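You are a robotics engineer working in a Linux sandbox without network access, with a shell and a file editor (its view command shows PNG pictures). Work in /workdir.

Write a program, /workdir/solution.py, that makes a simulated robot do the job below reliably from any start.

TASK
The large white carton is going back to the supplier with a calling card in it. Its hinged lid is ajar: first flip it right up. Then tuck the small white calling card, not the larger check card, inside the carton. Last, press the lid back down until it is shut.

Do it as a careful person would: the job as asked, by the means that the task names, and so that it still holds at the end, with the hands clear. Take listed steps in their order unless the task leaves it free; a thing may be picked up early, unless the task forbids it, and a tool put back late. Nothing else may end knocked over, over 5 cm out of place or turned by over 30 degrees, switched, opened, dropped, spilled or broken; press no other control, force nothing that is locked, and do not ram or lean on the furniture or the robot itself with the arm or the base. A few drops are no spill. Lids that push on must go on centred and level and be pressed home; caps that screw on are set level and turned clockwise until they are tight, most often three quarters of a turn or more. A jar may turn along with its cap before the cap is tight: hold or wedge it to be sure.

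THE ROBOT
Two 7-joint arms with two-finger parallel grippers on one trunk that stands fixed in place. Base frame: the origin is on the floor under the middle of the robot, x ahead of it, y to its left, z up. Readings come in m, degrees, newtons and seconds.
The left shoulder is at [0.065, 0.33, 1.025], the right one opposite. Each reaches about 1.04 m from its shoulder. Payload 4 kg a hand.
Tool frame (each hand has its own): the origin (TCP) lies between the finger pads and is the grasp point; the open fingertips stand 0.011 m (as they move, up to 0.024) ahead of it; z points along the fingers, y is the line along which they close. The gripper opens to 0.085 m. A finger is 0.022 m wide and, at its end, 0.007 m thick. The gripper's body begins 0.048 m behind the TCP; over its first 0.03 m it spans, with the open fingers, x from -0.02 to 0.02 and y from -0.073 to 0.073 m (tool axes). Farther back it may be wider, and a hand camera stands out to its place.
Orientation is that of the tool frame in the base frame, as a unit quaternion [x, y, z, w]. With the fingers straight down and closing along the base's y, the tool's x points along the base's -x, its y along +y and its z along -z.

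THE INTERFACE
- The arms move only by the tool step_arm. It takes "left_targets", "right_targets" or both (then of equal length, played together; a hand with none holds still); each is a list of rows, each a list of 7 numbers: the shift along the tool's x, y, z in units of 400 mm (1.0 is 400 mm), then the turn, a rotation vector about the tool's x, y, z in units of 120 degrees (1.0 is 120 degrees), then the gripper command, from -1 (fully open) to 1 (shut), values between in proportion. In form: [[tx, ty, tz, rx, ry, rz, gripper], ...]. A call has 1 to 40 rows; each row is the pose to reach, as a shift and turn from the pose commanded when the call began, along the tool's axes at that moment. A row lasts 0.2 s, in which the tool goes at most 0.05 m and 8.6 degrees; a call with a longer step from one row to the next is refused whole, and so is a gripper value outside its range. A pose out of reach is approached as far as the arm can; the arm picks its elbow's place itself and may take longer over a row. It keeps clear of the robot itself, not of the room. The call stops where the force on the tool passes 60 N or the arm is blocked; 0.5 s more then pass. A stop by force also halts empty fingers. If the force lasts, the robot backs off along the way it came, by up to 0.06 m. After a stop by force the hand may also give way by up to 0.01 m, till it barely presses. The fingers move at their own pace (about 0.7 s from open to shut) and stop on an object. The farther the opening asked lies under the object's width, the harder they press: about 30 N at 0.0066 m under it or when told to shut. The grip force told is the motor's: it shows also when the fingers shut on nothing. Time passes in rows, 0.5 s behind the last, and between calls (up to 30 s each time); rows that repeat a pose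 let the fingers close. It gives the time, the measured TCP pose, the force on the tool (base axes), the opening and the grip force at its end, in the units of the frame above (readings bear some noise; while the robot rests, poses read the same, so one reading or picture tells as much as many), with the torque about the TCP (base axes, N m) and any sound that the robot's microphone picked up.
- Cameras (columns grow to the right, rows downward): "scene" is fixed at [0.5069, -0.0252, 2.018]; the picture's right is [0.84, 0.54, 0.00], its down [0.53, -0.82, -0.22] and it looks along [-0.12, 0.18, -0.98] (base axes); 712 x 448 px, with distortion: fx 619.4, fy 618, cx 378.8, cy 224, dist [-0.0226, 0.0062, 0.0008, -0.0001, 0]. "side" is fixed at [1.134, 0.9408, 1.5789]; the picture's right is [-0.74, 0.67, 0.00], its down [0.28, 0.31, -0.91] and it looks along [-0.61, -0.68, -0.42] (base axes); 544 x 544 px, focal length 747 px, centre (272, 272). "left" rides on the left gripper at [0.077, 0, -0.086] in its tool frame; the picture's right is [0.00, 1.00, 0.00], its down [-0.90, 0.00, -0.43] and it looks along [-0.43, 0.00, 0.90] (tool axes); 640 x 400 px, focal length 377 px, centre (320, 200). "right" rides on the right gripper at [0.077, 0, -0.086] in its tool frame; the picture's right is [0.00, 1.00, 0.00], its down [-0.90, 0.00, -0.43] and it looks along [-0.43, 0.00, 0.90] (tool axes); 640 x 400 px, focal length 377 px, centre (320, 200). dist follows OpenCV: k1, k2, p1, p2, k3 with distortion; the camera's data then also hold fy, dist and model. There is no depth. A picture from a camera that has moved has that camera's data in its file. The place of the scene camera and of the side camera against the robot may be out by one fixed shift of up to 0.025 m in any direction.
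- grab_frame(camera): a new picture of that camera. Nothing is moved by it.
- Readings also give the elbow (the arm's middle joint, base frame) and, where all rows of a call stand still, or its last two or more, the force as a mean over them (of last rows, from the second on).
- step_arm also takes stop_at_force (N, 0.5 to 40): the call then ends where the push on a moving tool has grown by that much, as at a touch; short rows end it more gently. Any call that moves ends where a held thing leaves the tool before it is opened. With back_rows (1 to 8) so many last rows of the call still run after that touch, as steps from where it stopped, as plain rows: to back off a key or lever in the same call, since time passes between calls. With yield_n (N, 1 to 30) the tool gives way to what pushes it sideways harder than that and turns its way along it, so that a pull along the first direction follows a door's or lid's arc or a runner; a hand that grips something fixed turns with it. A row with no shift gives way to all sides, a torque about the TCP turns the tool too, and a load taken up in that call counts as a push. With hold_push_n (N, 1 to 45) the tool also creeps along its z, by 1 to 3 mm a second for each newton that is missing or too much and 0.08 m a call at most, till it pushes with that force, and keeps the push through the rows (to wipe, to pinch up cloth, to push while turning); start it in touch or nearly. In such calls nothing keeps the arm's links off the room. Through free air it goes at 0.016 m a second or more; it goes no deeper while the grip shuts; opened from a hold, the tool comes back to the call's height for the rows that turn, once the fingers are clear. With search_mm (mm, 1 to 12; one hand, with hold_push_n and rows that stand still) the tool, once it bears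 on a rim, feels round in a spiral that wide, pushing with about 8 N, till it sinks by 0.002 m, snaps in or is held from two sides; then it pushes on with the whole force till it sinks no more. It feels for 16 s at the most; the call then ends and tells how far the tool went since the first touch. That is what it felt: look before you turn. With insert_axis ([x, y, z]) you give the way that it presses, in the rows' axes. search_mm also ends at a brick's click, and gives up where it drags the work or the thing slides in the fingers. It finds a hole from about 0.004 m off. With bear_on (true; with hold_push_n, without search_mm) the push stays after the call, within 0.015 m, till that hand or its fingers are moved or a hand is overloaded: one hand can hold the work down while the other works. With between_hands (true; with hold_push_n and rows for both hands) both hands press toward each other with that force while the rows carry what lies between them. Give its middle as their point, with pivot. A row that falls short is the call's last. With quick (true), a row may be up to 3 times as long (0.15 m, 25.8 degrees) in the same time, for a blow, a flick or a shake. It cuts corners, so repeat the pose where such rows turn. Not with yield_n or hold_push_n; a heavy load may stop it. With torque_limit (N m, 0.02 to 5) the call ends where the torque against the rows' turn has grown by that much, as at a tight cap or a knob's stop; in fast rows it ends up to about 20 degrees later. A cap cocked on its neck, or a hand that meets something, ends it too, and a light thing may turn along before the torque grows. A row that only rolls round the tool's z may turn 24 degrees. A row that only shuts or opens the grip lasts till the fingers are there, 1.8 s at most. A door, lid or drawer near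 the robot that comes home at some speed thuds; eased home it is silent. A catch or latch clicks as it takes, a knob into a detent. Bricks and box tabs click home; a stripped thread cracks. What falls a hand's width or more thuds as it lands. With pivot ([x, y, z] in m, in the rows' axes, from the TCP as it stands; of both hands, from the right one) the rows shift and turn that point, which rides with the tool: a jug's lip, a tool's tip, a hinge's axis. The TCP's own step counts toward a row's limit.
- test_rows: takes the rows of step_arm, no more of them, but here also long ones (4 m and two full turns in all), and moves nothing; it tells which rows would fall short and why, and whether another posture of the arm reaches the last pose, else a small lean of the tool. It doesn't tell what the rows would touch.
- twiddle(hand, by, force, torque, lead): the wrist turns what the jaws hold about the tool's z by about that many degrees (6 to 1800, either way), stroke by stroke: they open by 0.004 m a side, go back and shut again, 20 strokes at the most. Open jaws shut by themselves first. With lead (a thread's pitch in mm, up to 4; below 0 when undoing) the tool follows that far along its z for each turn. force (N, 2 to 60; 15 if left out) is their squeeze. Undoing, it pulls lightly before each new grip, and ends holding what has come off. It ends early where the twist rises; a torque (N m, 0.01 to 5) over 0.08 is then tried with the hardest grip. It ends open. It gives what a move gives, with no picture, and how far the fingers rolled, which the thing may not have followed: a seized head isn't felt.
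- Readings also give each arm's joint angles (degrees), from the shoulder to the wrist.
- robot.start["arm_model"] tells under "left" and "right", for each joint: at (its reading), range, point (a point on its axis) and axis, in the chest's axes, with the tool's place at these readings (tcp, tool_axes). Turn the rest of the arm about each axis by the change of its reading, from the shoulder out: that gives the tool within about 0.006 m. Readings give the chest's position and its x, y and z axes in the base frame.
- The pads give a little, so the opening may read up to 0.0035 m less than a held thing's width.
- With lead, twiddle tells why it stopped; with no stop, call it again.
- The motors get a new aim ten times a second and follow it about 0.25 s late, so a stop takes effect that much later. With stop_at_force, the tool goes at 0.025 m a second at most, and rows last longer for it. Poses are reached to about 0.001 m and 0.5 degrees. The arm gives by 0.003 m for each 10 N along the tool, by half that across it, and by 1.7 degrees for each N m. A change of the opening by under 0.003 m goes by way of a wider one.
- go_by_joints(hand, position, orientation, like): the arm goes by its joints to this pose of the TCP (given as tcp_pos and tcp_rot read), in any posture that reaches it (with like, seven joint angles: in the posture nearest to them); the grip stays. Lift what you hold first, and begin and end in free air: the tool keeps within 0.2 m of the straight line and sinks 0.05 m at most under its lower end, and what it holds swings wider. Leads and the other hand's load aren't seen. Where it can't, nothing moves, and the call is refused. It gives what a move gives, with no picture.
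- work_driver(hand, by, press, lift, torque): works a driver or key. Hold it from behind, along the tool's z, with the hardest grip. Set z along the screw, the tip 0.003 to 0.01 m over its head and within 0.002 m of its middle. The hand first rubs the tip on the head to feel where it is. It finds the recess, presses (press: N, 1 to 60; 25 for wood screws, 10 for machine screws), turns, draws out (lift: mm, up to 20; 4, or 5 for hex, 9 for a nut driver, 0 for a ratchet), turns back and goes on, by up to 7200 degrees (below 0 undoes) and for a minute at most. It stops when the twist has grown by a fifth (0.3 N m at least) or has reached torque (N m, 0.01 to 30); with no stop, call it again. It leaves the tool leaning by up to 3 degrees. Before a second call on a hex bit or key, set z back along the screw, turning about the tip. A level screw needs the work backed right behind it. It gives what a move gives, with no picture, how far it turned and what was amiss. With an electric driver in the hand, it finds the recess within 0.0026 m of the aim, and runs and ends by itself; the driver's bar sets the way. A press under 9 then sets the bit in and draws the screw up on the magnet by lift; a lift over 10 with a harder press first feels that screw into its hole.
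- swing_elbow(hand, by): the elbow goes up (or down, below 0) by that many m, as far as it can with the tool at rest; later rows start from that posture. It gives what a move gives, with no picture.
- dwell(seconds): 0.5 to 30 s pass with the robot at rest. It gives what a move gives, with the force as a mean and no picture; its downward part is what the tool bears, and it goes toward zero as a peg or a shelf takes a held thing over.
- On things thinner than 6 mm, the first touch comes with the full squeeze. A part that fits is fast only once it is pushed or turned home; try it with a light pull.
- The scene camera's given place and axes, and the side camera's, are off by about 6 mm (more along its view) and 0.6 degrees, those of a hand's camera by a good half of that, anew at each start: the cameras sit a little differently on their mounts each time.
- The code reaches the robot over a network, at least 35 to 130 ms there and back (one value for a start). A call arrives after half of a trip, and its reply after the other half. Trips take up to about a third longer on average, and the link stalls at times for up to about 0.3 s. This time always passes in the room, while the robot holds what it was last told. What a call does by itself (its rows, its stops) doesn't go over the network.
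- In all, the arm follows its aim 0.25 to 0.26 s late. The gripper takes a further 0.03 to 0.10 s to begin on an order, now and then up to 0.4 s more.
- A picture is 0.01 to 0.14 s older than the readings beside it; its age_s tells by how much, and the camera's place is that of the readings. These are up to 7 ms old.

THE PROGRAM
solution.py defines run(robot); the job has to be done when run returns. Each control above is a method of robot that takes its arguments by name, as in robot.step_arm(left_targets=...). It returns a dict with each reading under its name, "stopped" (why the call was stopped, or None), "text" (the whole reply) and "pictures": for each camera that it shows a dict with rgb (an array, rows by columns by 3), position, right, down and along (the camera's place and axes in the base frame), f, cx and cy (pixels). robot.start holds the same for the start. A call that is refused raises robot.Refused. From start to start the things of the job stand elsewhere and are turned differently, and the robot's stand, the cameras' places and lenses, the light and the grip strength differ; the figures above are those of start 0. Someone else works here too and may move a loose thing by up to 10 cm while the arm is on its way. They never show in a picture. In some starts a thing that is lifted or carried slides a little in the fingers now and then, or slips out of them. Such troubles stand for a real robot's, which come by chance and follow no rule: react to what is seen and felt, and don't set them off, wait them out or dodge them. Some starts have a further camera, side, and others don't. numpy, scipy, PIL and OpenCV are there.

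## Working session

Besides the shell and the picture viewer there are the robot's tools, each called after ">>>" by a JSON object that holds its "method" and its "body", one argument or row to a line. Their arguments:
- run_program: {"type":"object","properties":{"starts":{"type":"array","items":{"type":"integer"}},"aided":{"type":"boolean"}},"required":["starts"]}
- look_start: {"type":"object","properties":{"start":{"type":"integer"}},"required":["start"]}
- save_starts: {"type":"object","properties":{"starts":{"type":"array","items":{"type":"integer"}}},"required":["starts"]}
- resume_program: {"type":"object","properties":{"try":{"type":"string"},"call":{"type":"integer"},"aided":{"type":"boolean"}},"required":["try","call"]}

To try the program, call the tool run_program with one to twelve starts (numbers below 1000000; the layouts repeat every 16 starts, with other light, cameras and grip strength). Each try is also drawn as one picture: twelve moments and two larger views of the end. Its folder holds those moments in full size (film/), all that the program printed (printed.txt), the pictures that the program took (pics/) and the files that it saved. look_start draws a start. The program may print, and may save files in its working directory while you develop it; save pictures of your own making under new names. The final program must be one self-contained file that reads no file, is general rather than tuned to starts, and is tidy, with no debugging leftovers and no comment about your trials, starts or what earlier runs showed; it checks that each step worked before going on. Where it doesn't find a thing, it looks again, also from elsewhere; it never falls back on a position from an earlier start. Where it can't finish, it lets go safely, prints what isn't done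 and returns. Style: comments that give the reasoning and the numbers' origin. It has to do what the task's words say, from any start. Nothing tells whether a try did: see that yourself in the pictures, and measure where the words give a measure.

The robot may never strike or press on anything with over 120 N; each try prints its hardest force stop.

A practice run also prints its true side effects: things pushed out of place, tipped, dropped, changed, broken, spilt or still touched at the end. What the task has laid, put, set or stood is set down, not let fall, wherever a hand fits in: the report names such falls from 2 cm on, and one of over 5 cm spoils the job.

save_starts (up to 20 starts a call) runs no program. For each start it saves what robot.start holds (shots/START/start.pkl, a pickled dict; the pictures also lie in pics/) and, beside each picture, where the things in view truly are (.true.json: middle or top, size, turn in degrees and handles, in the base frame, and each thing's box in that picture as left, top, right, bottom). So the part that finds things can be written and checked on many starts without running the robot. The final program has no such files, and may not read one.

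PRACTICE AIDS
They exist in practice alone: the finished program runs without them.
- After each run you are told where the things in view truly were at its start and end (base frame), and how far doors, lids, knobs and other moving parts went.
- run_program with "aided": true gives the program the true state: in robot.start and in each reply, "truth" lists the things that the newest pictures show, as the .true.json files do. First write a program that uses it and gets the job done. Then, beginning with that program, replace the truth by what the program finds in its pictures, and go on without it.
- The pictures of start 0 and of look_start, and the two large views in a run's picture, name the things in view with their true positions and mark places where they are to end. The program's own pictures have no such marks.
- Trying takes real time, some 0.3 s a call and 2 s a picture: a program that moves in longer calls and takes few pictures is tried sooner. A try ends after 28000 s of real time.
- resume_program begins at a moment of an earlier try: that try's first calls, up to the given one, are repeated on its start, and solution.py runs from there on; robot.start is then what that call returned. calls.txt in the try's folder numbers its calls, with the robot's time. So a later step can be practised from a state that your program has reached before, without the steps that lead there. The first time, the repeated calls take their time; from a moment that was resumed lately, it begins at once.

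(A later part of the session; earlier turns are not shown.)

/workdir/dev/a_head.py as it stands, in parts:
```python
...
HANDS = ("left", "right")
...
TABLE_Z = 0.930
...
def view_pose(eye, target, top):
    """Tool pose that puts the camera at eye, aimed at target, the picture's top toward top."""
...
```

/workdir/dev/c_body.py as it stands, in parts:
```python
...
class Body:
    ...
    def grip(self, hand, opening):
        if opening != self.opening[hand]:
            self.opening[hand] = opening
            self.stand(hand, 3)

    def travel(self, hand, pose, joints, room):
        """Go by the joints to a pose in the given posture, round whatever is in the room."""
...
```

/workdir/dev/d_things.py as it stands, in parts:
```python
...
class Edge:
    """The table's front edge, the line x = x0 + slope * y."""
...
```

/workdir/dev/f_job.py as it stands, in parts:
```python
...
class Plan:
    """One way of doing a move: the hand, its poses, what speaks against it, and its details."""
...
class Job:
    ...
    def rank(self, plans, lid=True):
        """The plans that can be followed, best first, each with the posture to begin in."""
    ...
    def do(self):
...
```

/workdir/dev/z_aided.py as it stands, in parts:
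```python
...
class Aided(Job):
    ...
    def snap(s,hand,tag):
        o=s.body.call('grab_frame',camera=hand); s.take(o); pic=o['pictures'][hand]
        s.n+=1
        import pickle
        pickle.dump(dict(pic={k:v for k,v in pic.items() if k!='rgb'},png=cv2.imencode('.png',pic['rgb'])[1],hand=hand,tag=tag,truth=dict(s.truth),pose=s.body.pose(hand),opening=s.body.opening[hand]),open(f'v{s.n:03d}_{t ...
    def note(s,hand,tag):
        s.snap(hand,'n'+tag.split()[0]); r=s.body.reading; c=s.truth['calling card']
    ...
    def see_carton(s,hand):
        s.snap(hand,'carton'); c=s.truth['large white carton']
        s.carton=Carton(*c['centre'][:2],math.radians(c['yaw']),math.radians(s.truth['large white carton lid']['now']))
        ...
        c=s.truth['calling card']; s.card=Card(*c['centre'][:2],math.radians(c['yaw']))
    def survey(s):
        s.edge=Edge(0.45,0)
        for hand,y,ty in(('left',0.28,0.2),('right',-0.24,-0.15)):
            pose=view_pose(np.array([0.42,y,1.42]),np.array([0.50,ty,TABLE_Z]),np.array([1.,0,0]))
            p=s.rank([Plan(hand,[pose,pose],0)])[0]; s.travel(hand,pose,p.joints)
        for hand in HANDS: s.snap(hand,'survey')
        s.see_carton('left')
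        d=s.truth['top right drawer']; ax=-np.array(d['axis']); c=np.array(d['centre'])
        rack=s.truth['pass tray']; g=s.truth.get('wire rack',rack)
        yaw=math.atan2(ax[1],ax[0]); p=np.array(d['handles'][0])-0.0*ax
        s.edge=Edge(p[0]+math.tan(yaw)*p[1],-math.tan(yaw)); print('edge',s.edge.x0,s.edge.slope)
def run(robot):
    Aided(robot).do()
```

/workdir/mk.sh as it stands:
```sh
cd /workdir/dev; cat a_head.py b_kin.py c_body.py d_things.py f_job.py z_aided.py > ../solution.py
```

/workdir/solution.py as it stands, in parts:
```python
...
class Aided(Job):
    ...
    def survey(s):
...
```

```bash
cd /workdir && cat dev/lib0.py | head -70; cat tab.py; python tab.py 0 1 2 3 4 5 6 7 8 9 10 11 12 13 14 15 | cut -c1-220; ls shots/0 shots/0/pics; python - <<'E'
import json
d=json.load(open('shots/0/pics/000_scene.true.json')) if True else None
for k in (d if isinstance(d,list) else d.get('things',d)): print(str(k)[:260])
E
```

```text
import numpy as np, cv2, math, pickle
from scipy.spatial.transform import Rotation as Rot
np.set_printoptions(precision=4, suppress=True, linewidth=160)
def unit(v):
    v=np.asarray(v,float); return v/np.linalg.norm(v)
def frame(z,y):
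    z=unit(z); y=np.asarray(y,float); y=unit(y-z*(y@z)); return np.column_stack([np.cross(y,z),y,z])
def frame_x(z,x):
    z=unit(z); x=np.asarray(x,float); x=unit(x-z*(x@z)); return np.column_stack([x,np.cross(z,x),z])
def rv(v): return Rot.from_rotvec(v).as_matrix()
UP=np.array([0,0,1.]); 
class Bot:
    def __init__(s,robot):
        s.r=robot; s.last=robot.start
        s.g={h:1-2*min(0.085,robot.start[h+'_grip_width'])/0.085 for h in('left','right')}
        s.truth={}; s.take(robot.start)
    def take(s,o):
        if 'left_tcp_pos' in o: s.last=o
        t=o.get('truth')
        if t:
            if isinstance(t,dict): t=t.get('things',t)
            for k in t:
                s.truth[k['name']+('_top' if 'top' in k else '')]=k
        return o
    def pose(s,h): return np.array(s.last[h+'_tcp_pos']),Rot.from_quat(s.last[h+'_tcp_rot']).as_matrix()
    def rows(s,h,way,step=0.04,turn=7.5,g=None,hold=0):
        p0,R0=s.pose(h); p,R=p0,R0; out=[]
        if g is None: g=s.g[h]
        for q,Q in way:
            if Q is None: Q=R
            q=np.asarray(q,float)
            w=Rot.from_matrix(R.T@Q).as_rotvec()
            n=max(1,math.ceil(np.linalg.norm(q-p)/step),math.ceil(np.degrees(np.linalg.norm(w))/turn))
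            for i in range(1,n+1):
                pi=p+(q-p)*i/n; Ri=R@rv(w*i/n)
                out.append([*(R0.T@(pi-p0)/0.4),*(Rot.from_matrix(R0.T@Ri).as_rotvec()/np.radians(120)),g])
            p,R=q,Q
        out+= [out[-1]]*hold
        return [[float(x) for x in r] for r in out]
    def path(s,h,way,step=0.04,turn=7.5,w=None,hold=0,say=True,**kw):
        if w is not None: s.g[h]=1-2*w/0.085
        o=s.take(s.r.step_arm(**{h+'_targets':s.rows(h,way,step,turn,hold=hold)},**kw))
        if say: s.say(h,o)
        return o
    def say(s,h,o):
        extra=[l for l in o['text'].split('\n') if not l.startswith(('left_','right_','chest','time','truth','stopped')) and 'joints allow' not in l]
        print(h,'t',o['time'],'p',o[h+'_tcp_pos'],'F',o[h+'_ft_force'],'T',o[h+'_ft_torque'],'w',o[h+'_grip_width'],o[h+'_gripper_force'],'stop',(o['stopped'] or '')[:90],[e[:200] for e in extra])
    def move(s,h,p,R=None,**kw): return s.path(h,[(p,R)],**kw)
    def grip(s,h,w,n=3,**kw):
        s.g[h]=1-2*w/0.085
        o=s.take(s.r.step_arm(**{h+'_targets':[[0,0,0,0,0,0,s.g[h]]]*n},**kw)); s.say(h,o); return o
    def joints(s,h,p,R,like=None):
        kw={} if like is None else {'like':[float(x) for x in like]}
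        o=s.take(s.r.go_by_joints(hand=h,position=[float(x) for x in p],orientation=[float(x) for x in Rot.from_matrix(R).as_quat()],**kw)); s.say(h,o); print('  q',o[h+'_joint angles']); return o
    def pic(s,cam):
        o=s.take(s.r.grab_frame(camera=cam)); return o['pictures'][cam]
    def show(s,*names):
        for n in names: print('   ',n,{k:v for k,v in s.truth.get(n,{}).items() if k in('centre','yaw','tilt','now','size','foot_top_z')})
def look_pose(eye,target,up=UP):
    """tool pose putting hand camera at eye looking at target; tool x roughly along up"""
    a=unit(np.asarray(target)-eye); r=unit(np.cross(a,up)); d=np.cross(a,r)
    C=np.column_stack([r,d,a]); T=np.array([[0,1,0],[-0.902,0,-0.431],[-0.431,0,0.902]]).T
    R=Rot.from_matrix(C@T.T).as_matrix(); return np.asarray(eye)-R@np.array([0.077,0,-0.086]),R
def skew(a): return np.array([[0,-a[2],a[1]],[a[2],0,-a[0]],[-a[1],a[0],0]])
class Kin:
    def __init__(s,start,h):
        m=start['arm_model'][h]; c=np.array(start['chest position']); A=np.array(start['chest axes']).T
        s.at=np.radians(m['at']); s.lim=np.radians(m['range'])
        s.pt=np.array(m['point'])@A.T+c; s.ax=np.array(m['axis'])@A.T; s.ax/=np.linalg.norm(s.ax,axis=1)[:,None]
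        s.tcp=A@m['tcp']+c; s.R=A@np.array(m['tool_axes']).T
import json,pickle,sys,glob,numpy as np
for s in map(int,sys.argv[1:]):
    st=pickle.load(open(f'shots/{s}/start.pkl','rb'))
    th={}
    for f in glob.glob(f'shots/{s}/pics/*.true.json'):
        for t in json.load(open(f))['things']:
            k=t['name']+('_top' if 'top' in t else '')
            if k=='suction cup': k+=str(t['centre'])
            th.setdefault(k,t)
    print('==',s,list(st['pictures']),st['left_tcp_pos'],st['right_tcp_pos'],st['chest position'], st['pictures']['scene']['position'],st['pictures']['scene']['rgb'].shape,st['pictures']['scene']['f'],st['pictures']['left']['rgb'].shape,st['pictures']['left']['f'])
    for k,t in th.items():
        if 'carton' in k or 'card' in k:
            print('  ',k,{a:b for a,b in t.items() if a not in('name','box','moves')})
    print('   others',[(k,t['centre']) for k,t in th.items() if not('carton' in k or 'card' in k or 'suction' in k or 'drawer' in k)])
== 0 ['scene', 'right', 'left', 'side'] [0.3192, 0.3308, 1.2498] [0.3739, -0.3354, 1.129] [-0.0, -0.0, 1.0248] [ 0.5069 -0.0252  2.018 ] (448, 712, 3) 619.4 (400, 640, 3) 376.7
   large white carton lid {'centre': [0.508, 0.348, 1.059], 'handles': [[0.477, 0.38, 1.075]], 'axis': [0.72, 0.69, 0.0], 'pivot': [0.542, 0.313, 1.042], 'now': 19.1, 'shut_open': [0.0, 150.0]}
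   calling card {'centre': [0.5, -0.021, 0.93], 'size': [0.06, 0.04, 0.0], 'yaw': 156.0, 'tilt': 0, 'foot_top_z': [0.93, 0.93]}
   large white carton_top {'top': [0.507, 0.349, 0.934], 'size': [0.15, 0.09], 'yaw': -136.0}
   large white carton {'centre': [0.507, 0.349, 0.985], 'size': [0.16, 0.1, 0.111], 'yaw': -136.0, 'tilt': 0, 'foot_top_z': [0.93, 1.041]}
   others [('pass tray', [0.694, -0.26, 0.955]), ('round dummy cheese', [0.704, -0.215, 0.954]), ('reject tray', [0.694, -0.5, 0.955]), ('ash grey dummy cheese', [0.664, -0.085, 0.947]), ('tall white dummy cheese', [0.65
== 1 ['scene', 'right', 'left', 'side'] [0.3148, 0.206, 1.2499] [0.3689, -0.074, 1.25] [-0.0, 0.0001, 1.0248] [ 0.8324 -0.0298  1.8945] (448, 712, 3) 577.9 (400, 640, 3) 376.7
   large white carton lid {'centre': [0.601, 0.162, 1.059], 'handles': [[0.581, 0.202, 1.075]], 'axis': [0.89, 0.46, 0.0], 'pivot': [0.624, 0.118, 1.042], 'now': 19.1, 'shut_open': [0.0, 150.0]}
   calling card {'centre': [0.688, -0.189, 0.93], 'size': [0.06, 0.04, 0.0], 'yaw': 160.0, 'tilt': 0, 'foot_top_z': [0.93, 0.93]}
   large white carton {'centre': [0.601, 0.163, 0.985], 'size': [0.16, 0.1, 0.111], 'yaw': -153.0, 'tilt': 0, 'foot_top_z': [0.93, 1.041]}
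   others []
== 2 ['scene', 'right', 'left', 'side'] [0.2896, 0.3571, 1.2725] [0.3733, -0.3351, 1.1293] [0.0001, 0.0001, 1.0247] [ 0.2495 -0.0324  1.9912] (448, 712, 3) 443.6 (400, 640, 3) 376.7
   large white carton lid {'centre': [0.543, 0.338, 1.059], 'handles': [[0.498, 0.336, 1.075]], 'axis': [-0.05, 1.0, 0.0], 'pivot': [0.592, 0.34, 1.042], 'now': 19.1, 'shut_open': [0.0, 150.0]}
   calling card {'centre': [0.471, -0.056, 0.93], 'size': [0.06, 0.04, 0.0], 'yaw': 75.0, 'tilt': 0, 'foot_top_z': [0.93, 0.93]}
   large white carton {'centre': [0.542, 0.338, 0.985], 'size': [0.16, 0.1, 0.111], 'yaw': -87.0, 'tilt': 0, 'foot_top_z': [0.93, 1.041]}
   others [('pass tray', [0.744, -0.31, 0.955]), ('round dummy cheese', [0.754, -0.265, 0.954]), ('ash grey dummy cheese', [0.714, -0.135, 0.947]), ('undersized dummy cheese', [0.744, -0.51, 0.947])]
== 3 ['scene', 'right', 'left', 'side'] [0.2776, 0.2536, 1.2502] [0.3692, -0.0727, 1.25] [0.0004, -0.0001, 1.0248] [ 0.6651 -0.1063  1.8458] (448, 712, 3) 570.7 (400, 640, 3) 376.7
   large white carton lid {'centre': [0.507, 0.175, 1.059], 'handles': [[0.506, 0.13, 1.075]], 'axis': [-1.0, 0.02, 0.0], 'pivot': [0.508, 0.224, 1.042], 'now': 19.1, 'shut_open': [0.0, 150.0]}
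   calling card {'centre': [0.48, -0.129, 0.93], 'size': [0.06, 0.04, 0.0], 'yaw': 19.0, 'tilt': 0, 'foot_top_z': [0.93, 0.93]}
   large white carton {'centre': [0.507, 0.174, 0.985], 'size': [0.16, 0.1, 0.111], 'yaw': -1.0, 'tilt': 0, 'foot_top_z': [0.93, 1.041]}
   others [('ash grey dummy cheese', [0.68, -0.135, 0.947])]
== 4 ['scene', 'right', 'left', 'side'] [0.3371, 0.1669, 1.2499] [0.3627, -0.0999, 1.25] [-0.0001, -0.0001, 1.0249] [ 0.5743 -0.219   1.8348] (448, 712, 3) 612.2 (400, 640, 3) 376.7
   large white carton lid {'centre': [0.6, 0.107, 1.059], 'handles': [[0.561, 0.13, 1.075]], 'axis': [0.51, 0.86, 0.0], 'pivot': [0.642, 0.083, 1.042], 'now': 19.1, 'shut_open': [0.0, 150.0]}
   calling card {'centre': [0.506, -0.137, 0.93], 'size': [0.06, 0.04, 0.0], 'yaw': -62.0, 'tilt': 0, 'foot_top_z': [0.93, 0.93]}
   large white carton {'centre': [0.599, 0.108, 0.985], 'size': [0.16, 0.1, 0.111], 'yaw': -120.0, 'tilt': 0, 'foot_top_z': [0.93, 1.041]}
   others []
== 5 ['scene', 'right', 'left', 'side'] [0.3407, 0.1598, 1.2499] [0.3428, -0.1546, 1.25] [0.0001, 0.0001, 1.0246] [ 0.3845 -0.3059  1.9369] (448, 712, 3) 564.2 (400, 640, 3) 376.7
   large white carton lid {'centre': [0.498, 0.07, 1.059], 'handles': [[0.454, 0.065, 1.075]], 'axis': [-0.11, 0.99, 0.0], 'pivot': [0.547, 0.075, 1.042], 'now': 19.1, 'shut_open': [0.0, 150.0]}
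   calling card {'centre': [0.561, -0.306, 0.93], 'size': [0.06, 0.04, 0.0], 'yaw': 63.0, 'tilt': 0, 'foot_top_z': [0.93, 0.93]}
   large white carton {'centre': [0.497, 0.07, 0.985], 'size': [0.16, 0.1, 0.111], 'yaw': -84.0, 'tilt': 0, 'foot_top_z': [0.93, 1.041]}
   others [('tall white dummy cheese', [0.651, 0.24, 0.959]), ('ash grey dummy cheese', [0.661, -0.185, 0.947]), ('round dummy cheese', [0.676, 0.09, 0.963])]
== 6 ['scene', 'right', 'left', 'side'] [0.331, 0.3194, 1.2499] [0.3718, -0.0591, 1.25] [-0.0, -0.0001, 1.0248] [0.5969 0.1168 1.9814] (448, 712, 3) 540.3 (400, 640, 3) 376.7
   large white carton lid {'centre': [0.534, 0.233, 1.059], 'handles': [[0.512, 0.194, 1.075]], 'axis': [-0.86, 0.5, 0.0], 'pivot': [0.559, 0.275, 1.042], 'now': 19.1, 'shut_open': [0.0, 150.0]}
   calling card {'centre': [0.587, -0.291, 0.93], 'size': [0.06, 0.04, 0.0], 'yaw': 167.0, 'tilt': 0, 'foot_top_z': [0.93, 0.93]}
   large white carton_top {'top': [0.534, 0.232, 0.934], 'size': [0.15, 0.09], 'yaw': -30.0}
   large white carton {'centre': [0.534, 0.232, 0.985], 'size': [0.16, 0.1, 0.111], 'yaw': -30.0, 'tilt': 0, 'foot_top_z': [0.93, 1.041]}
   others []
== 7 ['scene', 'right', 'left', 'side'] [0.2971, 0.2307, 1.2498] [0.3727, -0.0511, 1.2499] [0.0, 0.0001, 1.0246] [0.6083 0.0292 1.936 ] (448, 712, 3) 619.4 (400, 640, 3) 376.7
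   large white carton lid {'centre': [0.515, 0.134, 1.059], 'handles': [[0.547, 0.166, 1.075]], 'axis': [0.71, -0.71, 0.0], 'pivot': [0.481, 0.1, 1.042], 'now': 19.1, 'shut_open': [0.0, 150.0]}
   calling card {'centre': [0.596, -0.194, 0.93], 'size': [0.06, 0.04, 0.0], 'yaw': -112.0, 'tilt': 0, 'foot_top_z': [0.93, 0.93]}
   large white carton {'centre': [0.516, 0.135, 0.985], 'size': [0.16, 0.1, 0.111], 'yaw': 135.0, 'tilt': 0, 'foot_top_z': [0.93, 1.041]}
   others []
== 8 ['scene', 'right', 'left', 'side'] [0.3639, 0.0952, 1.2499] [0.3169, -0.2029, 1.2499] [0.0001, 0.0, 1.0248] [ 0.6004 -0.0721  1.9077] (448, 712, 3) 619.4 (400, 640, 3) 376.7
   large white carton lid {'centre': [0.538, -0.084, 1.059], 'handles': [[0.501, -0.058, 1.075]], 'axis': [0.57, 0.82, 0.0], 'pivot': [0.578, -0.111, 1.042], 'now': 19.1, 'shut_open': [0.0, 150.0]}
   calling card {'centre': [0.566, -0.296, 0.93], 'size': [0.06, 0.04, 0.0], 'yaw': -103.0, 'tilt': 0, 'foot_top_z': [0.93, 0.93]}
   large white carton_top {'top': [0.537, -0.083, 0.934], 'size': [0.15, 0.09], 'yaw': -124.0}
   large white carton {'centre': [0.537, -0.083, 0.985], 'size': [0.16, 0.1, 0.111], 'yaw': -124.0, 'tilt': 0, 'foot_top_z': [0.93, 1.041]}
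   others [('round dummy cheese', [0.698, 0.14, 0.963])]
== 9 ['scene', 'right', 'left', 'side'] [0.304, 0.3451, 1.2499] [0.374, -0.3355, 1.129] [-0.0001, -0.0, 1.0249] [0.5087 0.0988 1.9977] (448, 712, 3) 619.4 (400, 640, 3) 376.7
   large white carton lid {'centre': [0.524, 0.302, 1.059], 'handles': [[0.569, 0.299, 1.075]], 'axis': [-0.07, -1.0, 0.0], 'pivot': [0.475, 0.306, 1.042], 'now': 19.1, 'shut_open': [0.0, 150.0]}
   calling card {'centre': [0.557, 0.109, 0.93], 'size': [0.06, 0.04, 0.0], 'yaw': -179.0, 'tilt': 0, 'foot_top_z': [0.93, 0.93]}
   large white carton {'centre': [0.525, 0.302, 0.985], 'size': [0.16, 0.1, 0.111], 'yaw': 86.0, 'tilt': 0, 'foot_top_z': [0.93, 1.041]}
   others [('pass tray', [0.716, -0.26, 0.955]), ('undersized dummy cheese', [0.716, -0.46, 0.947]), ('round dummy cheese', [0.726, -0.215, 0.954]), ('reject tray', [0.716, -0.5, 0.955]), ('ash grey dummy cheese', [0.686
== 10 ['scene', 'right', 'left', 'side'] [0.2803, 0.251, 1.25] [0.3654, -0.0893, 1.2498] [-0.0001, 0.0001, 1.0248] [ 0.5973 -0.0307  1.8957] (448, 712, 3) 547.1 (400, 640, 3) 376.7
   large white carton lid {'centre': [0.556, 0.171, 1.059], 'handles': [[0.584, 0.135, 1.075]], 'axis': [-0.79, -0.61, 0.0], 'pivot': [0.527, 0.21, 1.042], 'now': 19.1, 'shut_open': [0.0, 150.0]}
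   calling card {'centre': [0.63, -0.053, 0.93], 'size': [0.06, 0.04, 0.0], 'yaw': 2.0, 'tilt': 0, 'foot_top_z': [0.93, 0.93]}
   large white carton {'centre': [0.557, 0.17, 0.985], 'size': [0.16, 0.1, 0.111], 'yaw': 37.0, 'tilt': 0, 'foot_top_z': [0.93, 1.041]}
   others []
== 11 ['scene', 'right', 'left', 'side'] [0.3269, 0.1862, 1.2498] [0.3631, -0.0981, 1.2497] [-0.0002, 0.0001, 1.0249] [ 0.5944 -0.1311  1.85  ] (448, 712, 3) 619.4 (400, 640, 3) 376.7
   large white carton lid {'centre': [0.639, 0.091, 1.059], 'handles': [[0.596, 0.08, 1.075]], 'axis': [-0.24, 0.97, 0.0], 'pivot': [0.687, 0.103, 1.042], 'now': 19.1, 'shut_open': [0.0, 150.0]}
   calling card {'centre': [0.551, -0.113, 0.93], 'size': [0.06, 0.04, 0.0], 'yaw': 127.0, 'tilt': 0, 'foot_top_z': [0.93, 0.93]}
   large white carton {'centre': [0.638, 0.091, 0.985], 'size': [0.16, 0.1, 0.111], 'yaw': -76.0, 'tilt': 0, 'foot_top_z': [0.93, 1.041]}
   others []
== 12 ['scene', 'right', 'left', 'side'] [0.3581, 0.1151, 1.2499] [0.3572, -0.1179, 1.25] [-0.0, -0.0, 1.0247] [ 0.5414 -0.023   1.8773] (448, 712, 3) 611.5 (400, 640, 3) 376.7
   large white carton lid {'centre': [0.467, 0.029, 1.059], 'handles': [[0.424, 0.041, 1.075]], 'axis': [0.27, 0.96, 0.0], 'pivot': [0.514, 0.016, 1.042], 'now': 19.1, 'shut_open': [0.0, 150.0]}
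   calling card {'centre': [0.495, -0.174, 0.93], 'size': [0.06, 0.04, 0.0], 'yaw': 10.0, 'tilt': 0, 'foot_top_z': [0.93, 0.93]}
   large white carton {'centre': [0.466, 0.029, 0.985], 'size': [0.16, 0.1, 0.111], 'yaw': -105.0, 'tilt': 0, 'foot_top_z': [0.93, 1.041]}
   others [('ash grey dummy cheese', [0.673, -0.135, 0.947]), ('round dummy cheese', [0.688, 0.14, 0.963])]
== 13 ['scene', 'right', 'left', 'side'] [0.3657, 0.088, 1.2499] [0.3236, -0.1917, 1.2499] [0.0, 0.0, 1.0247] [ 0.6231 -0.0282  1.8836] (448, 712, 3) 619.4 (400, 640, 3) 376.7
   large white carton lid {'centre': [0.514, -0.079, 1.059], 'handles': [[0.511, -0.035, 1.075]], 'axis': [1.0, 0.07, 0.0], 'pivot': [0.517, -0.128, 1.042], 'now': 19.1, 'shut_open': [0.0, 150.0]}
   calling card {'centre': [0.559, -0.25, 0.93], 'size': [0.06, 0.04, 0.0], 'yaw': -81.0, 'tilt': 0, 'foot_top_z': [0.93, 0.93]}
   large white carton_top {'top': [0.514, -0.078, 0.934], 'size': [0.15, 0.09], 'yaw': -176.0}
   large white carton {'centre': [0.514, -0.078, 0.985], 'size': [0.16, 0.1, 0.111], 'yaw': -176.0, 'tilt': 0, 'foot_top_z': [0.93, 1.041]}
   others [('round dummy cheese', [0.686, 0.14, 0.963])]
== 14 ['scene', 'right', 'left', 'side'] [0.2583, 0.3802, 1.2499] [0.3735, -0.3353, 1.1294] [-0.0001, -0.0002, 1.0249] [ 0.657  -0.1009  1.9399] (448, 712, 3) 547.7 (400, 640, 3) 376.7
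   large white carton lid {'centre': [0.477, 0.361, 1.059], 'handles': [[0.471, 0.317, 1.075]], 'axis': [-0.99, 0.15, 0.0], 'pivot': [0.484, 0.409, 1.042], 'now': 19.1, 'shut_open': [0.0, 150.0]}
   calling card {'centre': [0.492, -0.146, 0.93], 'size': [0.06, 0.04, 0.0], 'yaw': -176.0, 'tilt': 0, 'foot_top_z': [0.93, 0.93]}
   large white carton_top {'top': [0.477, 0.36, 0.934], 'size': [0.15, 0.09], 'yaw': -8.0}
   large white carton {'centre': [0.477, 0.36, 0.985], 'size': [0.16, 0.1, 0.111], 'yaw': -8.0, 'tilt': 0, 'foot_top_z': [0.93, 1.041]}
   others [('pass tray', [0.664, -0.26, 0.955]), ('undersized dummy cheese', [0.664, -0.46, 0.947]), ('round dummy cheese', [0.674, -0.215, 0.954]), ('reject tray', [0.664, -0.5, 0.955]), ('ash grey dummy cheese', [0.634
== 15 ['scene', 'right', 'left', 'side'] [0.3223, 0.1936, 1.25] [0.3577, -0.1172, 1.2499] [-0.0, -0.0, 1.0247] [ 0.7371 -0.1176  1.8486] (448, 712, 3) 560.6 (400, 640, 3) 376.7
   large white carton lid {'centre': [0.576, 0.136, 1.059], 'handles': [[0.539, 0.111, 1.075]], 'axis': [-0.56, 0.83, 0.0], 'pivot': [0.616, 0.164, 1.042], 'now': 19.1, 'shut_open': [0.0, 150.0]}
   calling card {'centre': [0.604, -0.112, 0.93], 'size': [0.06, 0.04, 0.0], 'yaw': -111.0, 'tilt': 0, 'foot_top_z': [0.93, 0.93]}
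   large white carton {'centre': [0.575, 0.136, 0.985], 'size': [0.16, 0.1, 0.111], 'yaw': -56.0, 'tilt': 0, 'foot_top_z': [0.93, 1.041]}
   others []
shots/0:
pics
start.pkl

shots/0/pics:
000_left.json
000_left.png
000_left.true.json
000_right.json
000_right.png
000_right.true.json
000_scene.json
000_scene.png
000_scene.true.json
000_side.json
000_side.png
000_side.true.json
{'name': 'large white carton lid', 'centre': [0.508, 0.348, 1.059], 'handles': [[0.477, 0.38, 1.075]], 'moves': 'turns', 'axis': [0.72, 0.69, 0.0], 'pivot': [0.542, 0.313, 1.042], 'now': 19.1, 'shut_open': [0.0, 150.0], 'box': [456, 119, 564, 200]}
{'name': 'calling card', 'centre': [0.5, -0.021, 0.93], 'size': [0.06, 0.04, 0.0], 'yaw': 156.0, 'tilt': 0, 'foot_top_z': [0.93, 0.93], 'box': [361, 335, 400, 378]}
{'name': 'large white carton', 'top': [0.507, 0.349, 0.934], 'size': [0.15, 0.09], 'yaw': -136.0}
{'name': 'large white carton', 'centre': [0.507, 0.349, 0.985], 'size': [0.16, 0.1, 0.111], 'yaw': -136.0, 'tilt': 0, 'foot_top_z': [0.93, 1.041], 'box': [446, 142, 562, 216]}
{'name': 'suction cup', 'centre': [0.48, 0.312, 0.953], 'size': [0.032, 0.032, 0.039], 'yaw': 180.0, 'tilt': 0, 'foot_top_z': [0.934, 0.973]}
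{'name': 'suction cup', 'centre': [0.507, 0.349, 0.953], 'size': [0.032, 0.032, 0.039], 'yaw': 180.0, 'tilt': 0, 'foot_top_z': [0.934, 0.973]}
{'name': 'suction cup', 'centre': [0.534, 0.386, 0.953], 'size': [0.032, 0.032, 0.039], 'yaw': 180.0, 'tilt': 0, 'foot_top_z': [0.934, 0.973]}
{'name': 'pass tray', 'centre': [0.694, -0.26, 0.955], 'size': [0.2, 0.15, 0.05], 'yaw': -90.0, 'tilt': 0, 'foot_top_z': [0.93, 0.98]}
{'name': 'top right drawer', 'centre': [0.579, -0.345, 0.798], 'handles': [[0.405, -0.345, 0.806]], 'moves': 'slides', 'axis': [-1.0, 0.0, 0.0], 'now': 0.0, 'shut_open': [0.0, 0.38]}
{'name': 'round dummy cheese', 'centre': [0.704, -0.215, 0.954], 'size': [0.06, 0.06, 0.041], 'yaw': -90.0, 'tilt': 0, 'foot_top_z': [0.934, 0.975]}
{'name': 'reject tray', 'centre': [0.694, -0.5, 0.955], 'size': [0.2, 0.15, 0.05], 'yaw': -90.0, 'tilt': 0, 'foot_top_z': [0.93, 0.98]}
{'name': 'ash grey dummy cheese', 'centre': [0.664, -0.085, 0.947], 'size': [0.062, 0.062, 0.034], 'yaw': -90.0, 'tilt': 0, 'foot_top_z': [0.93, 0.964], 'box': [425, 426, 464, 466]}
{'name': 'tall white dummy cheese', 'centre': [0.654, 0.34, 0.959], 'size': [0.052, 0.052, 0.058], 'yaw': -90.0, 'tilt': 0, 'foot_top_z': [0.93, 0.988], 'box': [551, 208, 587, 243]}
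```

```bash
cd /workdir && cat > dev/z_survey.py <<'E'

def run(robot):
    j=Aided(robot)
    try: j.survey()
    except KeyError as e: print('key',e)
E
sh mk.sh; cat dev/z_survey.py >> solution.py
```

```text
(no output)
```

>>> {"method": "run_program", "body": {
  "starts": [7,1],
  "aided": true
}}

```text
start 7: the program ran to its end; ended at 22 s after 9 calls; force stops 0; side effects: none; picture: runs/011_start7/film.png
truly, at the start (base frame, m): large white carton lid middle [0.515, 0.134, 1.059], turned to 19.1 degrees (shut 0.0, open 150.0); calling card middle [0.596, -0.194, 0.93], turned -112.0 degrees; large white carton middle [0.516, 0.135, 0.985], turned 135.0 degrees
truly, at the end (base frame, m): large white carton lid middle [0.515, 0.134, 1.059], turned to 19.1 degrees (shut 0.0, open 150.0); calling card middle [0.596, -0.194, 0.93], turned -112.0 degrees; large white carton middle [0.516, 0.135, 0.985], turned 135.0 degrees; suction cup middle [0.478, 0.161, 0.953], turned 91.0 degrees
truly, parts that move: large white carton lid turns from 0 (shut) to 150 (open) degrees: 19.1 at the start, 19.1 to 19.1 on the way, 19.1 at the end
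  rank 1->1 0.0s ('left', 38, array([ 39., -17.,  16.,  82.,  10.,  79., -24.]), {})
  rank 1->1 0.0s ('right', 39, array([ 21., -15.,   0.,  81.,   4.,  78., -24.]), {})
key 'top right drawer'

start 1: the program ran to its end; ended at 22 s after 9 calls; force stops 0; side effects: none; picture: runs/011_start1/film.png
truly, at the start (base frame, m): large white carton lid middle [0.601, 0.162, 1.059], turned to 19.1 degrees (shut 0.0, open 150.0); calling card middle [0.688, -0.189, 0.93], turned 160.0 degrees; large white carton middle [0.601, 0.163, 0.985], turned -153.0 degrees; suction cup middle [0.601, 0.163, 0.953], turned 163.0 degrees; suction cup middle [0.637, 0.191, 0.953], turned 163.0 degrees
truly, at the end (base frame, m): large white carton lid middle [0.601, 0.162, 1.059], turned to 19.1 degrees (shut 0.0, open 150.0); calling card middle [0.688, -0.189, 0.93], turned 160.0 degrees; large white carton top [0.601, 0.163, 0.934], turned -153.0 degrees; large white carton middle [0.601, 0.163, 0.985], turned -153.0 degrees; suction cup middle [0.565, 0.135, 0.953], turned 163.0 degrees; suction cup middle [0.601, 0.163, 0.953], turned 163.0 degrees; suction cup middle [0.637, 0.191, 0.953], turned 163.0 degrees
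truly, parts that move: large white carton lid turns from 0 (shut) to 150 (open) degrees: 19.1 at the start, 19.1 to 19.1 on the way, 19.1 at the end
  rank 1->1 0.0s ('left', 38, array([ 24., -16.,   8.,  82.,   4.,  79., -18.]), {})
  rank 1->1 0.0s ('right', 39, array([ 21., -15.,   0.,  81.,   4.,  78., -24.]), {})
key 'top right drawer'
```

```bash
cd /workdir && ls runs/011_start7 runs/011_start7/pics; cat mp.py; python mp.py 3 640 runs/011_start7/pics/00[1-9]*.png runs/011_start1/pics/00[1-9]*.png
```

```text
runs/011_start7:
calls.txt
film
film.png
pics
printed.txt
solution.py
v001_survey.pkl
v002_survey.pkl
v003_carton.pkl

runs/011_start7/pics:
000_left.json
000_left.png
000_right.json
000_right.png
000_scene.json
000_scene.png
000_side.json
000_side.png
010_left.json
010_left.png
011_right.json
011_right.png
012_left.json
012_left.png
import sys,cv2,numpy as np,glob
# mp.py cols width files...
cols=int(sys.argv[1]); W=int(sys.argv[2]); ims=[]
for f in sys.argv[3:]:
    im=cv2.imread(f); H=int(W*0.625); k=min(W/im.shape[1],H/im.shape[0])
    im=cv2.resize(im,None,fx=k,fy=k,interpolation=cv2.INTER_AREA if k<1 else cv2.INTER_CUBIC)
    c=np.zeros((H,W,3),np.uint8); c[:im.shape[0],:im.shape[1]]=im[:H,:W]
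    cv2.putText(c,f.split('/')[-1][:-4],(3,14),0,0.5,(0,255,255),1); ims.append(c)
while len(ims)%cols: ims.append(np.zeros_like(ims[0]))
cv2.imwrite('v/m.png',np.vstack([np.hstack(ims[i:i+cols]) for i in range(0,len(ims),cols)]))[ WARN:0@0.014] global loadsave.cpp:275 findDecoder imread_('runs/011_start7/pics/00[1-9]*.png'): can't open/read file: check file path/integrity
Traceback (most recent call last):
  File "/workdir/mp.py", line 5, in <module>
    im=cv2.imread(f); H=int(W*0.625); k=min(W/im.shape[1],H/im.shape[0])
                                              ^^^^^^^^
AttributeError: 'NoneType' object has no attribute 'shape'
```

View /workdir/v/m.png

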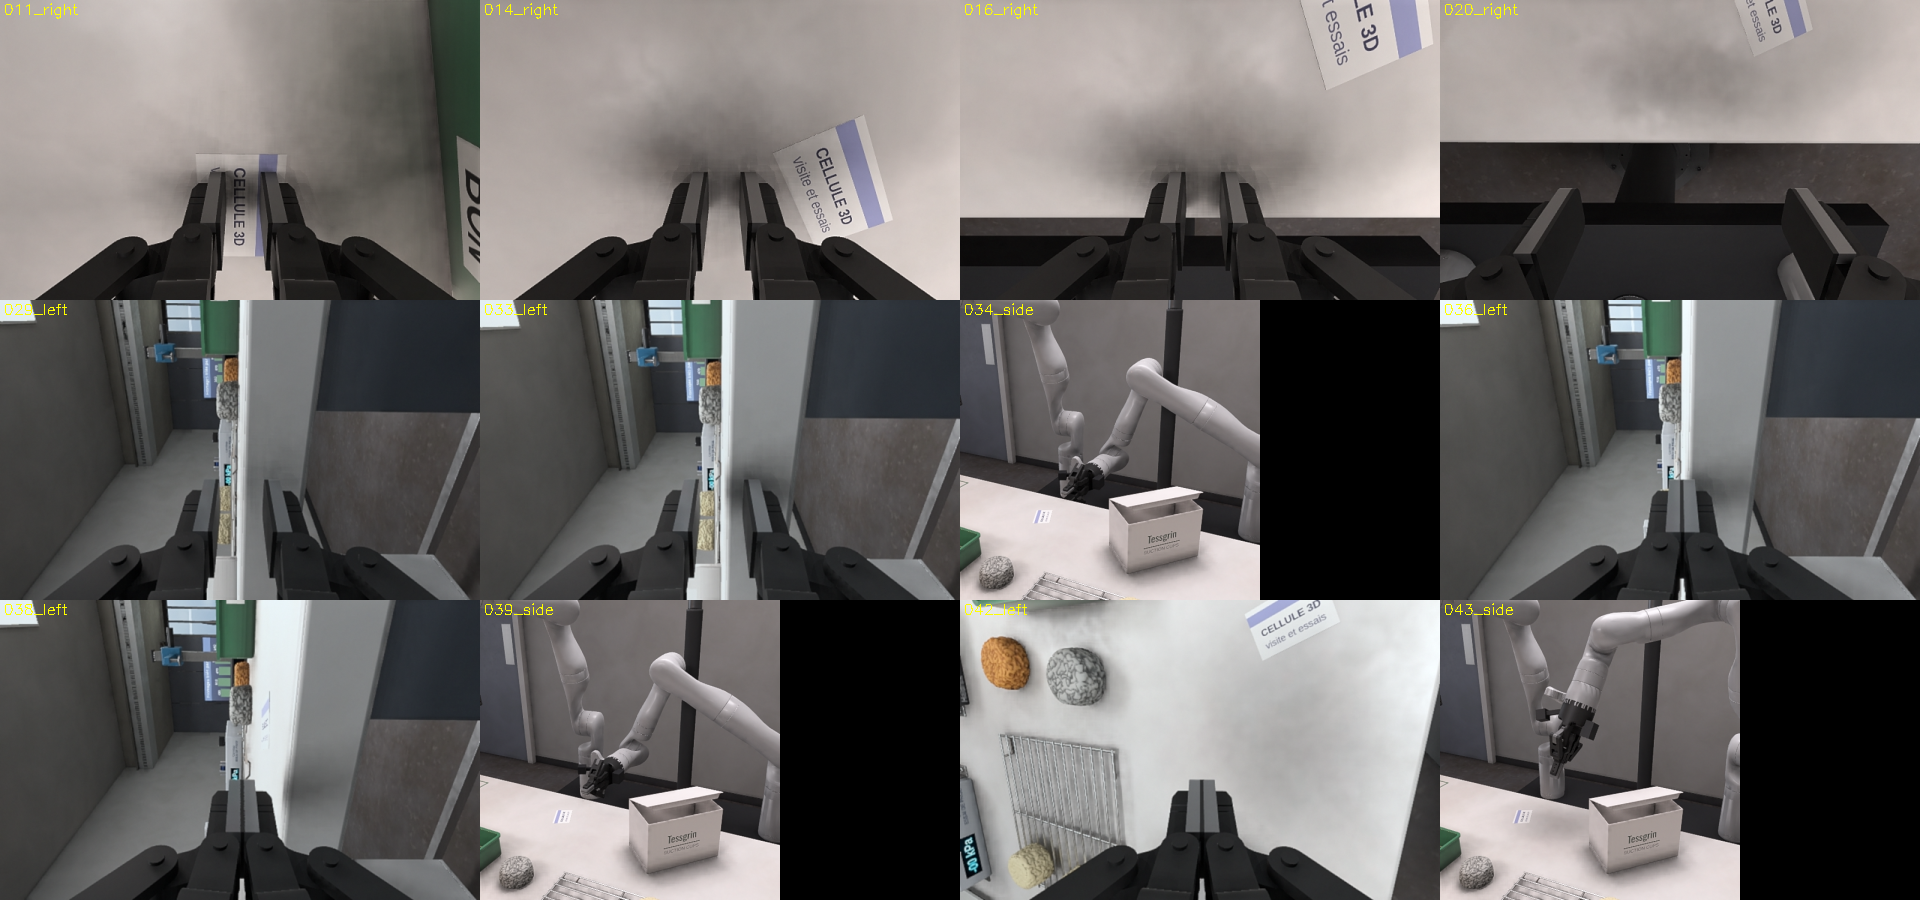

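```bash
cd /workdir && python mp.py 2 640 runs/011_start7/pics/01[01]*.png runs/011_start1/pics/01[01]*.png
```

```text
(no output)
```

View /workdir/v/m.png

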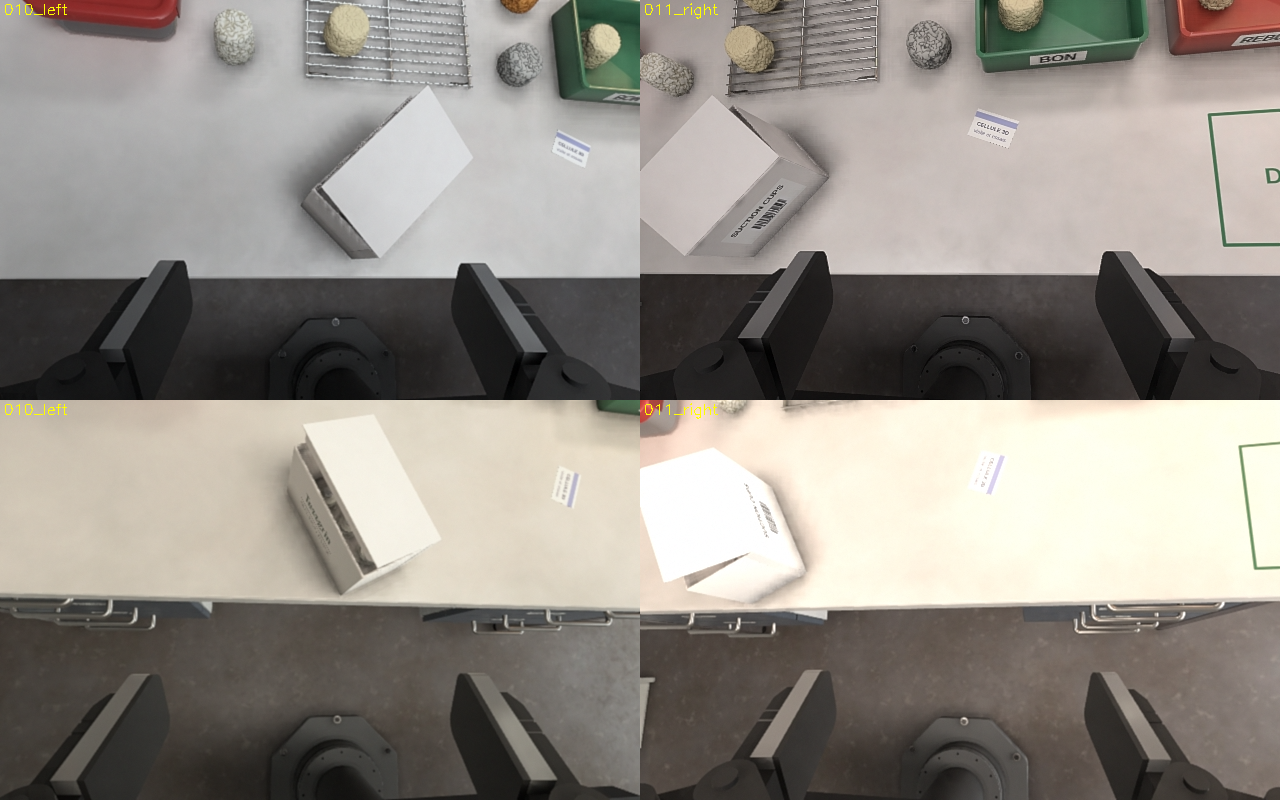

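```bash
cd /workdir && sed -n 70,120p dev/lib0.py; python - <<'E'
import pickle
for s in range(16):
    st=pickle.load(open(f'shots/{s}/start.pkl','rb'))
    print(s,[(c,p['rgb'].shape[:2],round(p['f']),p.get('model'),p.get('dist') and round(p['dist'][0],3),p['cx'],p['cy']) for c,p in st['pictures'].items() if c!='scene'])
print(st['pictures']['left'].keys(), st['pictures']['scene'].keys())
E
```

```text
        s.tcp=A@m['tcp']+c; s.R=A@np.array(m['tool_axes']).T
        s.K=[skew(a) for a in s.ax]; s.K2=[k@k for k in s.K]
    def fk(s,q):
        R=np.eye(3); t=np.zeros(3); P=np.zeros((7,3)); A=np.zeros((7,3))
        for i in range(7):
            P[i]=R@s.pt[i]+t; A[i]=R@s.ax[i]; d=q[i]-s.at[i]
            R=R@(np.eye(3)+math.sin(d)*s.K[i]+(1-math.cos(d))*s.K2[i]); t=P[i]-R@s.pt[i]
        return R@s.tcp+t,R@s.R,P,A
    def ik(s,p,R,q,iters=60,centre=0.15):
        q=np.array(q,float); mid=s.lim.mean(1); half=(s.lim[:,1]-s.lim[:,0])/2
        for it in range(iters):
            t,T,P,A=s.fk(q)
            e=np.r_[p-t,0.3*cv2.Rodrigues(R@T.T)[0].ravel()]
            err=np.linalg.norm(e)
            if err<5e-4 and it>=min(12,iters//2): break
            J=np.vstack([np.cross(A,t-P).T,0.3*A.T]); Ji=J.T@np.linalg.inv(J@J.T+1e-4*np.eye(6))
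            u=(q-mid)/half; g=-centre*u**5*(it<iters-4)
            dq=Ji@e+g-Ji@(J@g); dq*=min(1,0.4/max(1e-9,np.abs(dq).max()))
            q=np.clip(q+dq,s.lim[:,0],s.lim[:,1])
        return q,err
    def margin(s,q): return np.degrees(np.minimum(q-s.lim[:,0],s.lim[:,1]-q).min())
    def postures(s,p,R,n=20):
        rng=np.random.default_rng(0); out=[]
        for k in range(n):
            q0=s.at.copy() if k==0 else rng.uniform(s.lim[:,0],s.lim[:,1])*0.8
            if k%2 and k: q0[:4]=s.at[:4]
            q,e=s.ik(p,R,q0)
            if e<1e-3: out.append(q)
        return out
def goto(b,h,p,R):
    k=Kin(b.r.start,h); q0=np.radians(b.last[h+'_joint angles'])
    qs=k.postures(p,R)
    def sc(q):
        P=k.fk(q)[2]
        return min(k.margin(q),30)-0.03*np.degrees(np.abs(q-q0)).sum()-300*max(0,1.15-P[3,2])
    q=max(qs,key=sc); print('like',np.degrees(q).round())
    return b.joints(h,p,R,np.degrees(q))
def project(pic,P):
    d=np.asarray(P,float)-pic['position']; z=d@pic['along']; z=np.where(z>1e-3,z,np.nan)
    x=d@pic['right']/z; y=d@pic['down']/z
    if 'dist' in pic:
        k1,k2,p1,p2,k3=pic['dist']; r=x*x+y*y; g=1+r*(k1+r*(k2+r*k3))
        x,y=x*g+2*p1*x*y+p2*(r+2*x*x),y*g+p1*(r+2*y*y)+2*p2*x*y
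    return np.stack([pic['cx']+pic['f']*x,pic['cy']+pic.get('fy',pic['f'])*y],-1)
def ortho(pic,x0,x1,y0,y1,z,res):
    X,Y=np.meshgrid(np.arange(x0,x1,res),np.arange(y0,y1,res),indexing='ij')
    uv=np.nan_to_num(project(pic,np.stack([X,Y,np.full_like(X,z)],-1)),nan=-9).astype(np.float32)
    return cv2.remap(pic['rgb'],uv[...,0],uv[...,1],cv2.INTER_LINEAR)
0 [('right', (400, 640), 377, None, None, 320.0, 200.0), ('left', (400, 640), 377, None, None, 320.0, 200.0), ('side', (544, 544), 747, None, None, 272.0, 272.0)]
1 [('right', (400, 640), 377, None, None, 320.0, 200.0), ('left', (400, 640), 377, None, None, 320.0, 200.0), ('side', (544, 544), 642, None, None, 272.0, 272.0)]
2 [('right', (400, 640), 377, None, None, 320.0, 200.0), ('left', (400, 640), 377, None, None, 320.0, 200.0), ('side', (544, 544), 729, None, None, 272.0, 272.0)]
3 [('right', (400, 640), 377, None, None, 320.0, 200.0), ('left', (400, 640), 377, None, None, 320.0, 200.0), ('side', (544, 544), 643, None, None, 272.0, 272.0)]
4 [('right', (400, 640), 377, None, None, 320.0, 200.0), ('left', (400, 640), 377, None, None, 320.0, 200.0), ('side', (544, 544), 747, None, None, 272.0, 272.0)]
5 [('right', (400, 640), 377, None, None, 320.0, 200.0), ('left', (400, 640), 377, None, None, 320.0, 200.0), ('side', (544, 544), 668, None, None, 272.0, 272.0)]
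6 [('right', (400, 640), 377, None, None, 320.0, 200.0), ('left', (400, 640), 377, None, None, 320.0, 200.0), ('side', (544, 544), 520, None, None, 272.0, 272.0)]
7 [('right', (400, 640), 377, None, None, 320.0, 200.0), ('left', (400, 640), 377, None, None, 320.0, 200.0), ('side', (544, 544), 651, None, None, 272.0, 272.0)]
8 [('right', (400, 640), 377, None, None, 320.0, 200.0), ('left', (400, 640), 377, None, None, 320.0, 200.0), ('side', (544, 544), 679, None, None, 272.0, 272.0)]
9 [('right', (400, 640), 377, None, None, 320.0, 200.0), ('left', (400, 640), 377, None, None, 320.0, 200.0), ('side', (544, 544), 747, None, None, 272.0, 272.0)]
10 [('right', (400, 640), 377, None, None, 320.0, 200.0), ('left', (400, 640), 377, None, None, 320.0, 200.0), ('side', (544, 544), 680, None, None, 272.0, 272.0)]
11 [('right', (400, 640), 377, None, None, 320.0, 200.0), ('left', (400, 640), 377, None, None, 320.0, 200.0), ('side', (544, 544), 580, None, None, 272.0, 272.0)]
12 [('right', (400, 640), 377, None, None, 320.0, 200.0), ('left', (400, 640), 377, None, None, 320.0, 200.0), ('side', (544, 544), 648, None, None, 272.0, 272.0)]
13 [('right', (400, 640), 377, None, None, 320.0, 200.0), ('left', (400, 640), 377, None, None, 320.0, 200.0), ('side', (544, 544), 674, None, None, 272.0, 272.0)]
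14 [('right', (400, 640), 377, None, None, 320.0, 200.0), ('left', (400, 640), 377, None, None, 320.0, 200.0), ('side', (544, 544), 462, None, None, 272.0, 272.0)]
15 [('right', (400, 640), 377, None, None, 320.0, 200.0), ('left', (400, 640), 377, None, None, 320.0, 200.0), ('side', (544, 544), 667, None, None, 272.0, 272.0)]
dict_keys(['position', 'right', 'down', 'along', 'f', 'cx', 'cy', 'age_s', 'rgb']) dict_keys(['position', 'right', 'down', 'along', 'f', 'cx', 'cy', 'fy', 'dist', 'model', 'age_s', 'rgb'])
```

```bash
cd /workdir && python - <<'E'
s=open('dev/z_aided.py').read()
i=s.index("    def survey(s):")
s=s[:i]+'''    def survey(s):
        s.edge=Edge(0.45,0); xs=[]
        for hand,y,ty in(('left',0.26,0.22),('right',-0.22,-0.18)):
            pose=view_pose(np.array([0.53,y,1.40]),np.array([0.53,ty,TABLE_Z]),np.array([1.,0,0]))
            p=s.rank([Plan(hand,[pose,pose],0)])[0]; s.travel(hand,pose,p.joints)
        for hand in HANDS:
            s.snap(hand,'open'); s.body.grip(hand,0.0); pic=s.snap(hand,'survey')
            X,Y=np.meshgrid(np.arange(0.35,0.56,0.001),np.arange(-0.3,0.3,0.01)+pic['position'][1],indexing='ij')
            d=np.stack([X,Y,0*X+TABLE_Z],-1)-pic['position']; z=d@pic['along']
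            g=cv2.remap(pic['rgb'][...,1],np.float32(320+pic['f']*(d@pic['right'])/z),np.float32(200+pic['f']*(d@pic['down'])/z),1,borderMode=cv2.BORDER_REPLICATE).astype(float)
            xs.append(0.354+0.001*np.median(g[8:]-g[:-8],1).argmax())
        s.edge=Edge(round(xs[1]*20)/20,0); print('edge',xs,s.edge.x0)
        s.see_carton('left')
def run(robot):
    Aided(robot).do()
'''
s=s.replace("""open(f'v{s.n:03d}_{tag}.pkl','wb'))""","""open(f'v{s.n:03d}_{tag}.pkl','wb'))
        return pic""")
open('dev/z_aided.py','w').write(s)
E
sh mk.sh
```

```text
(no output)
```

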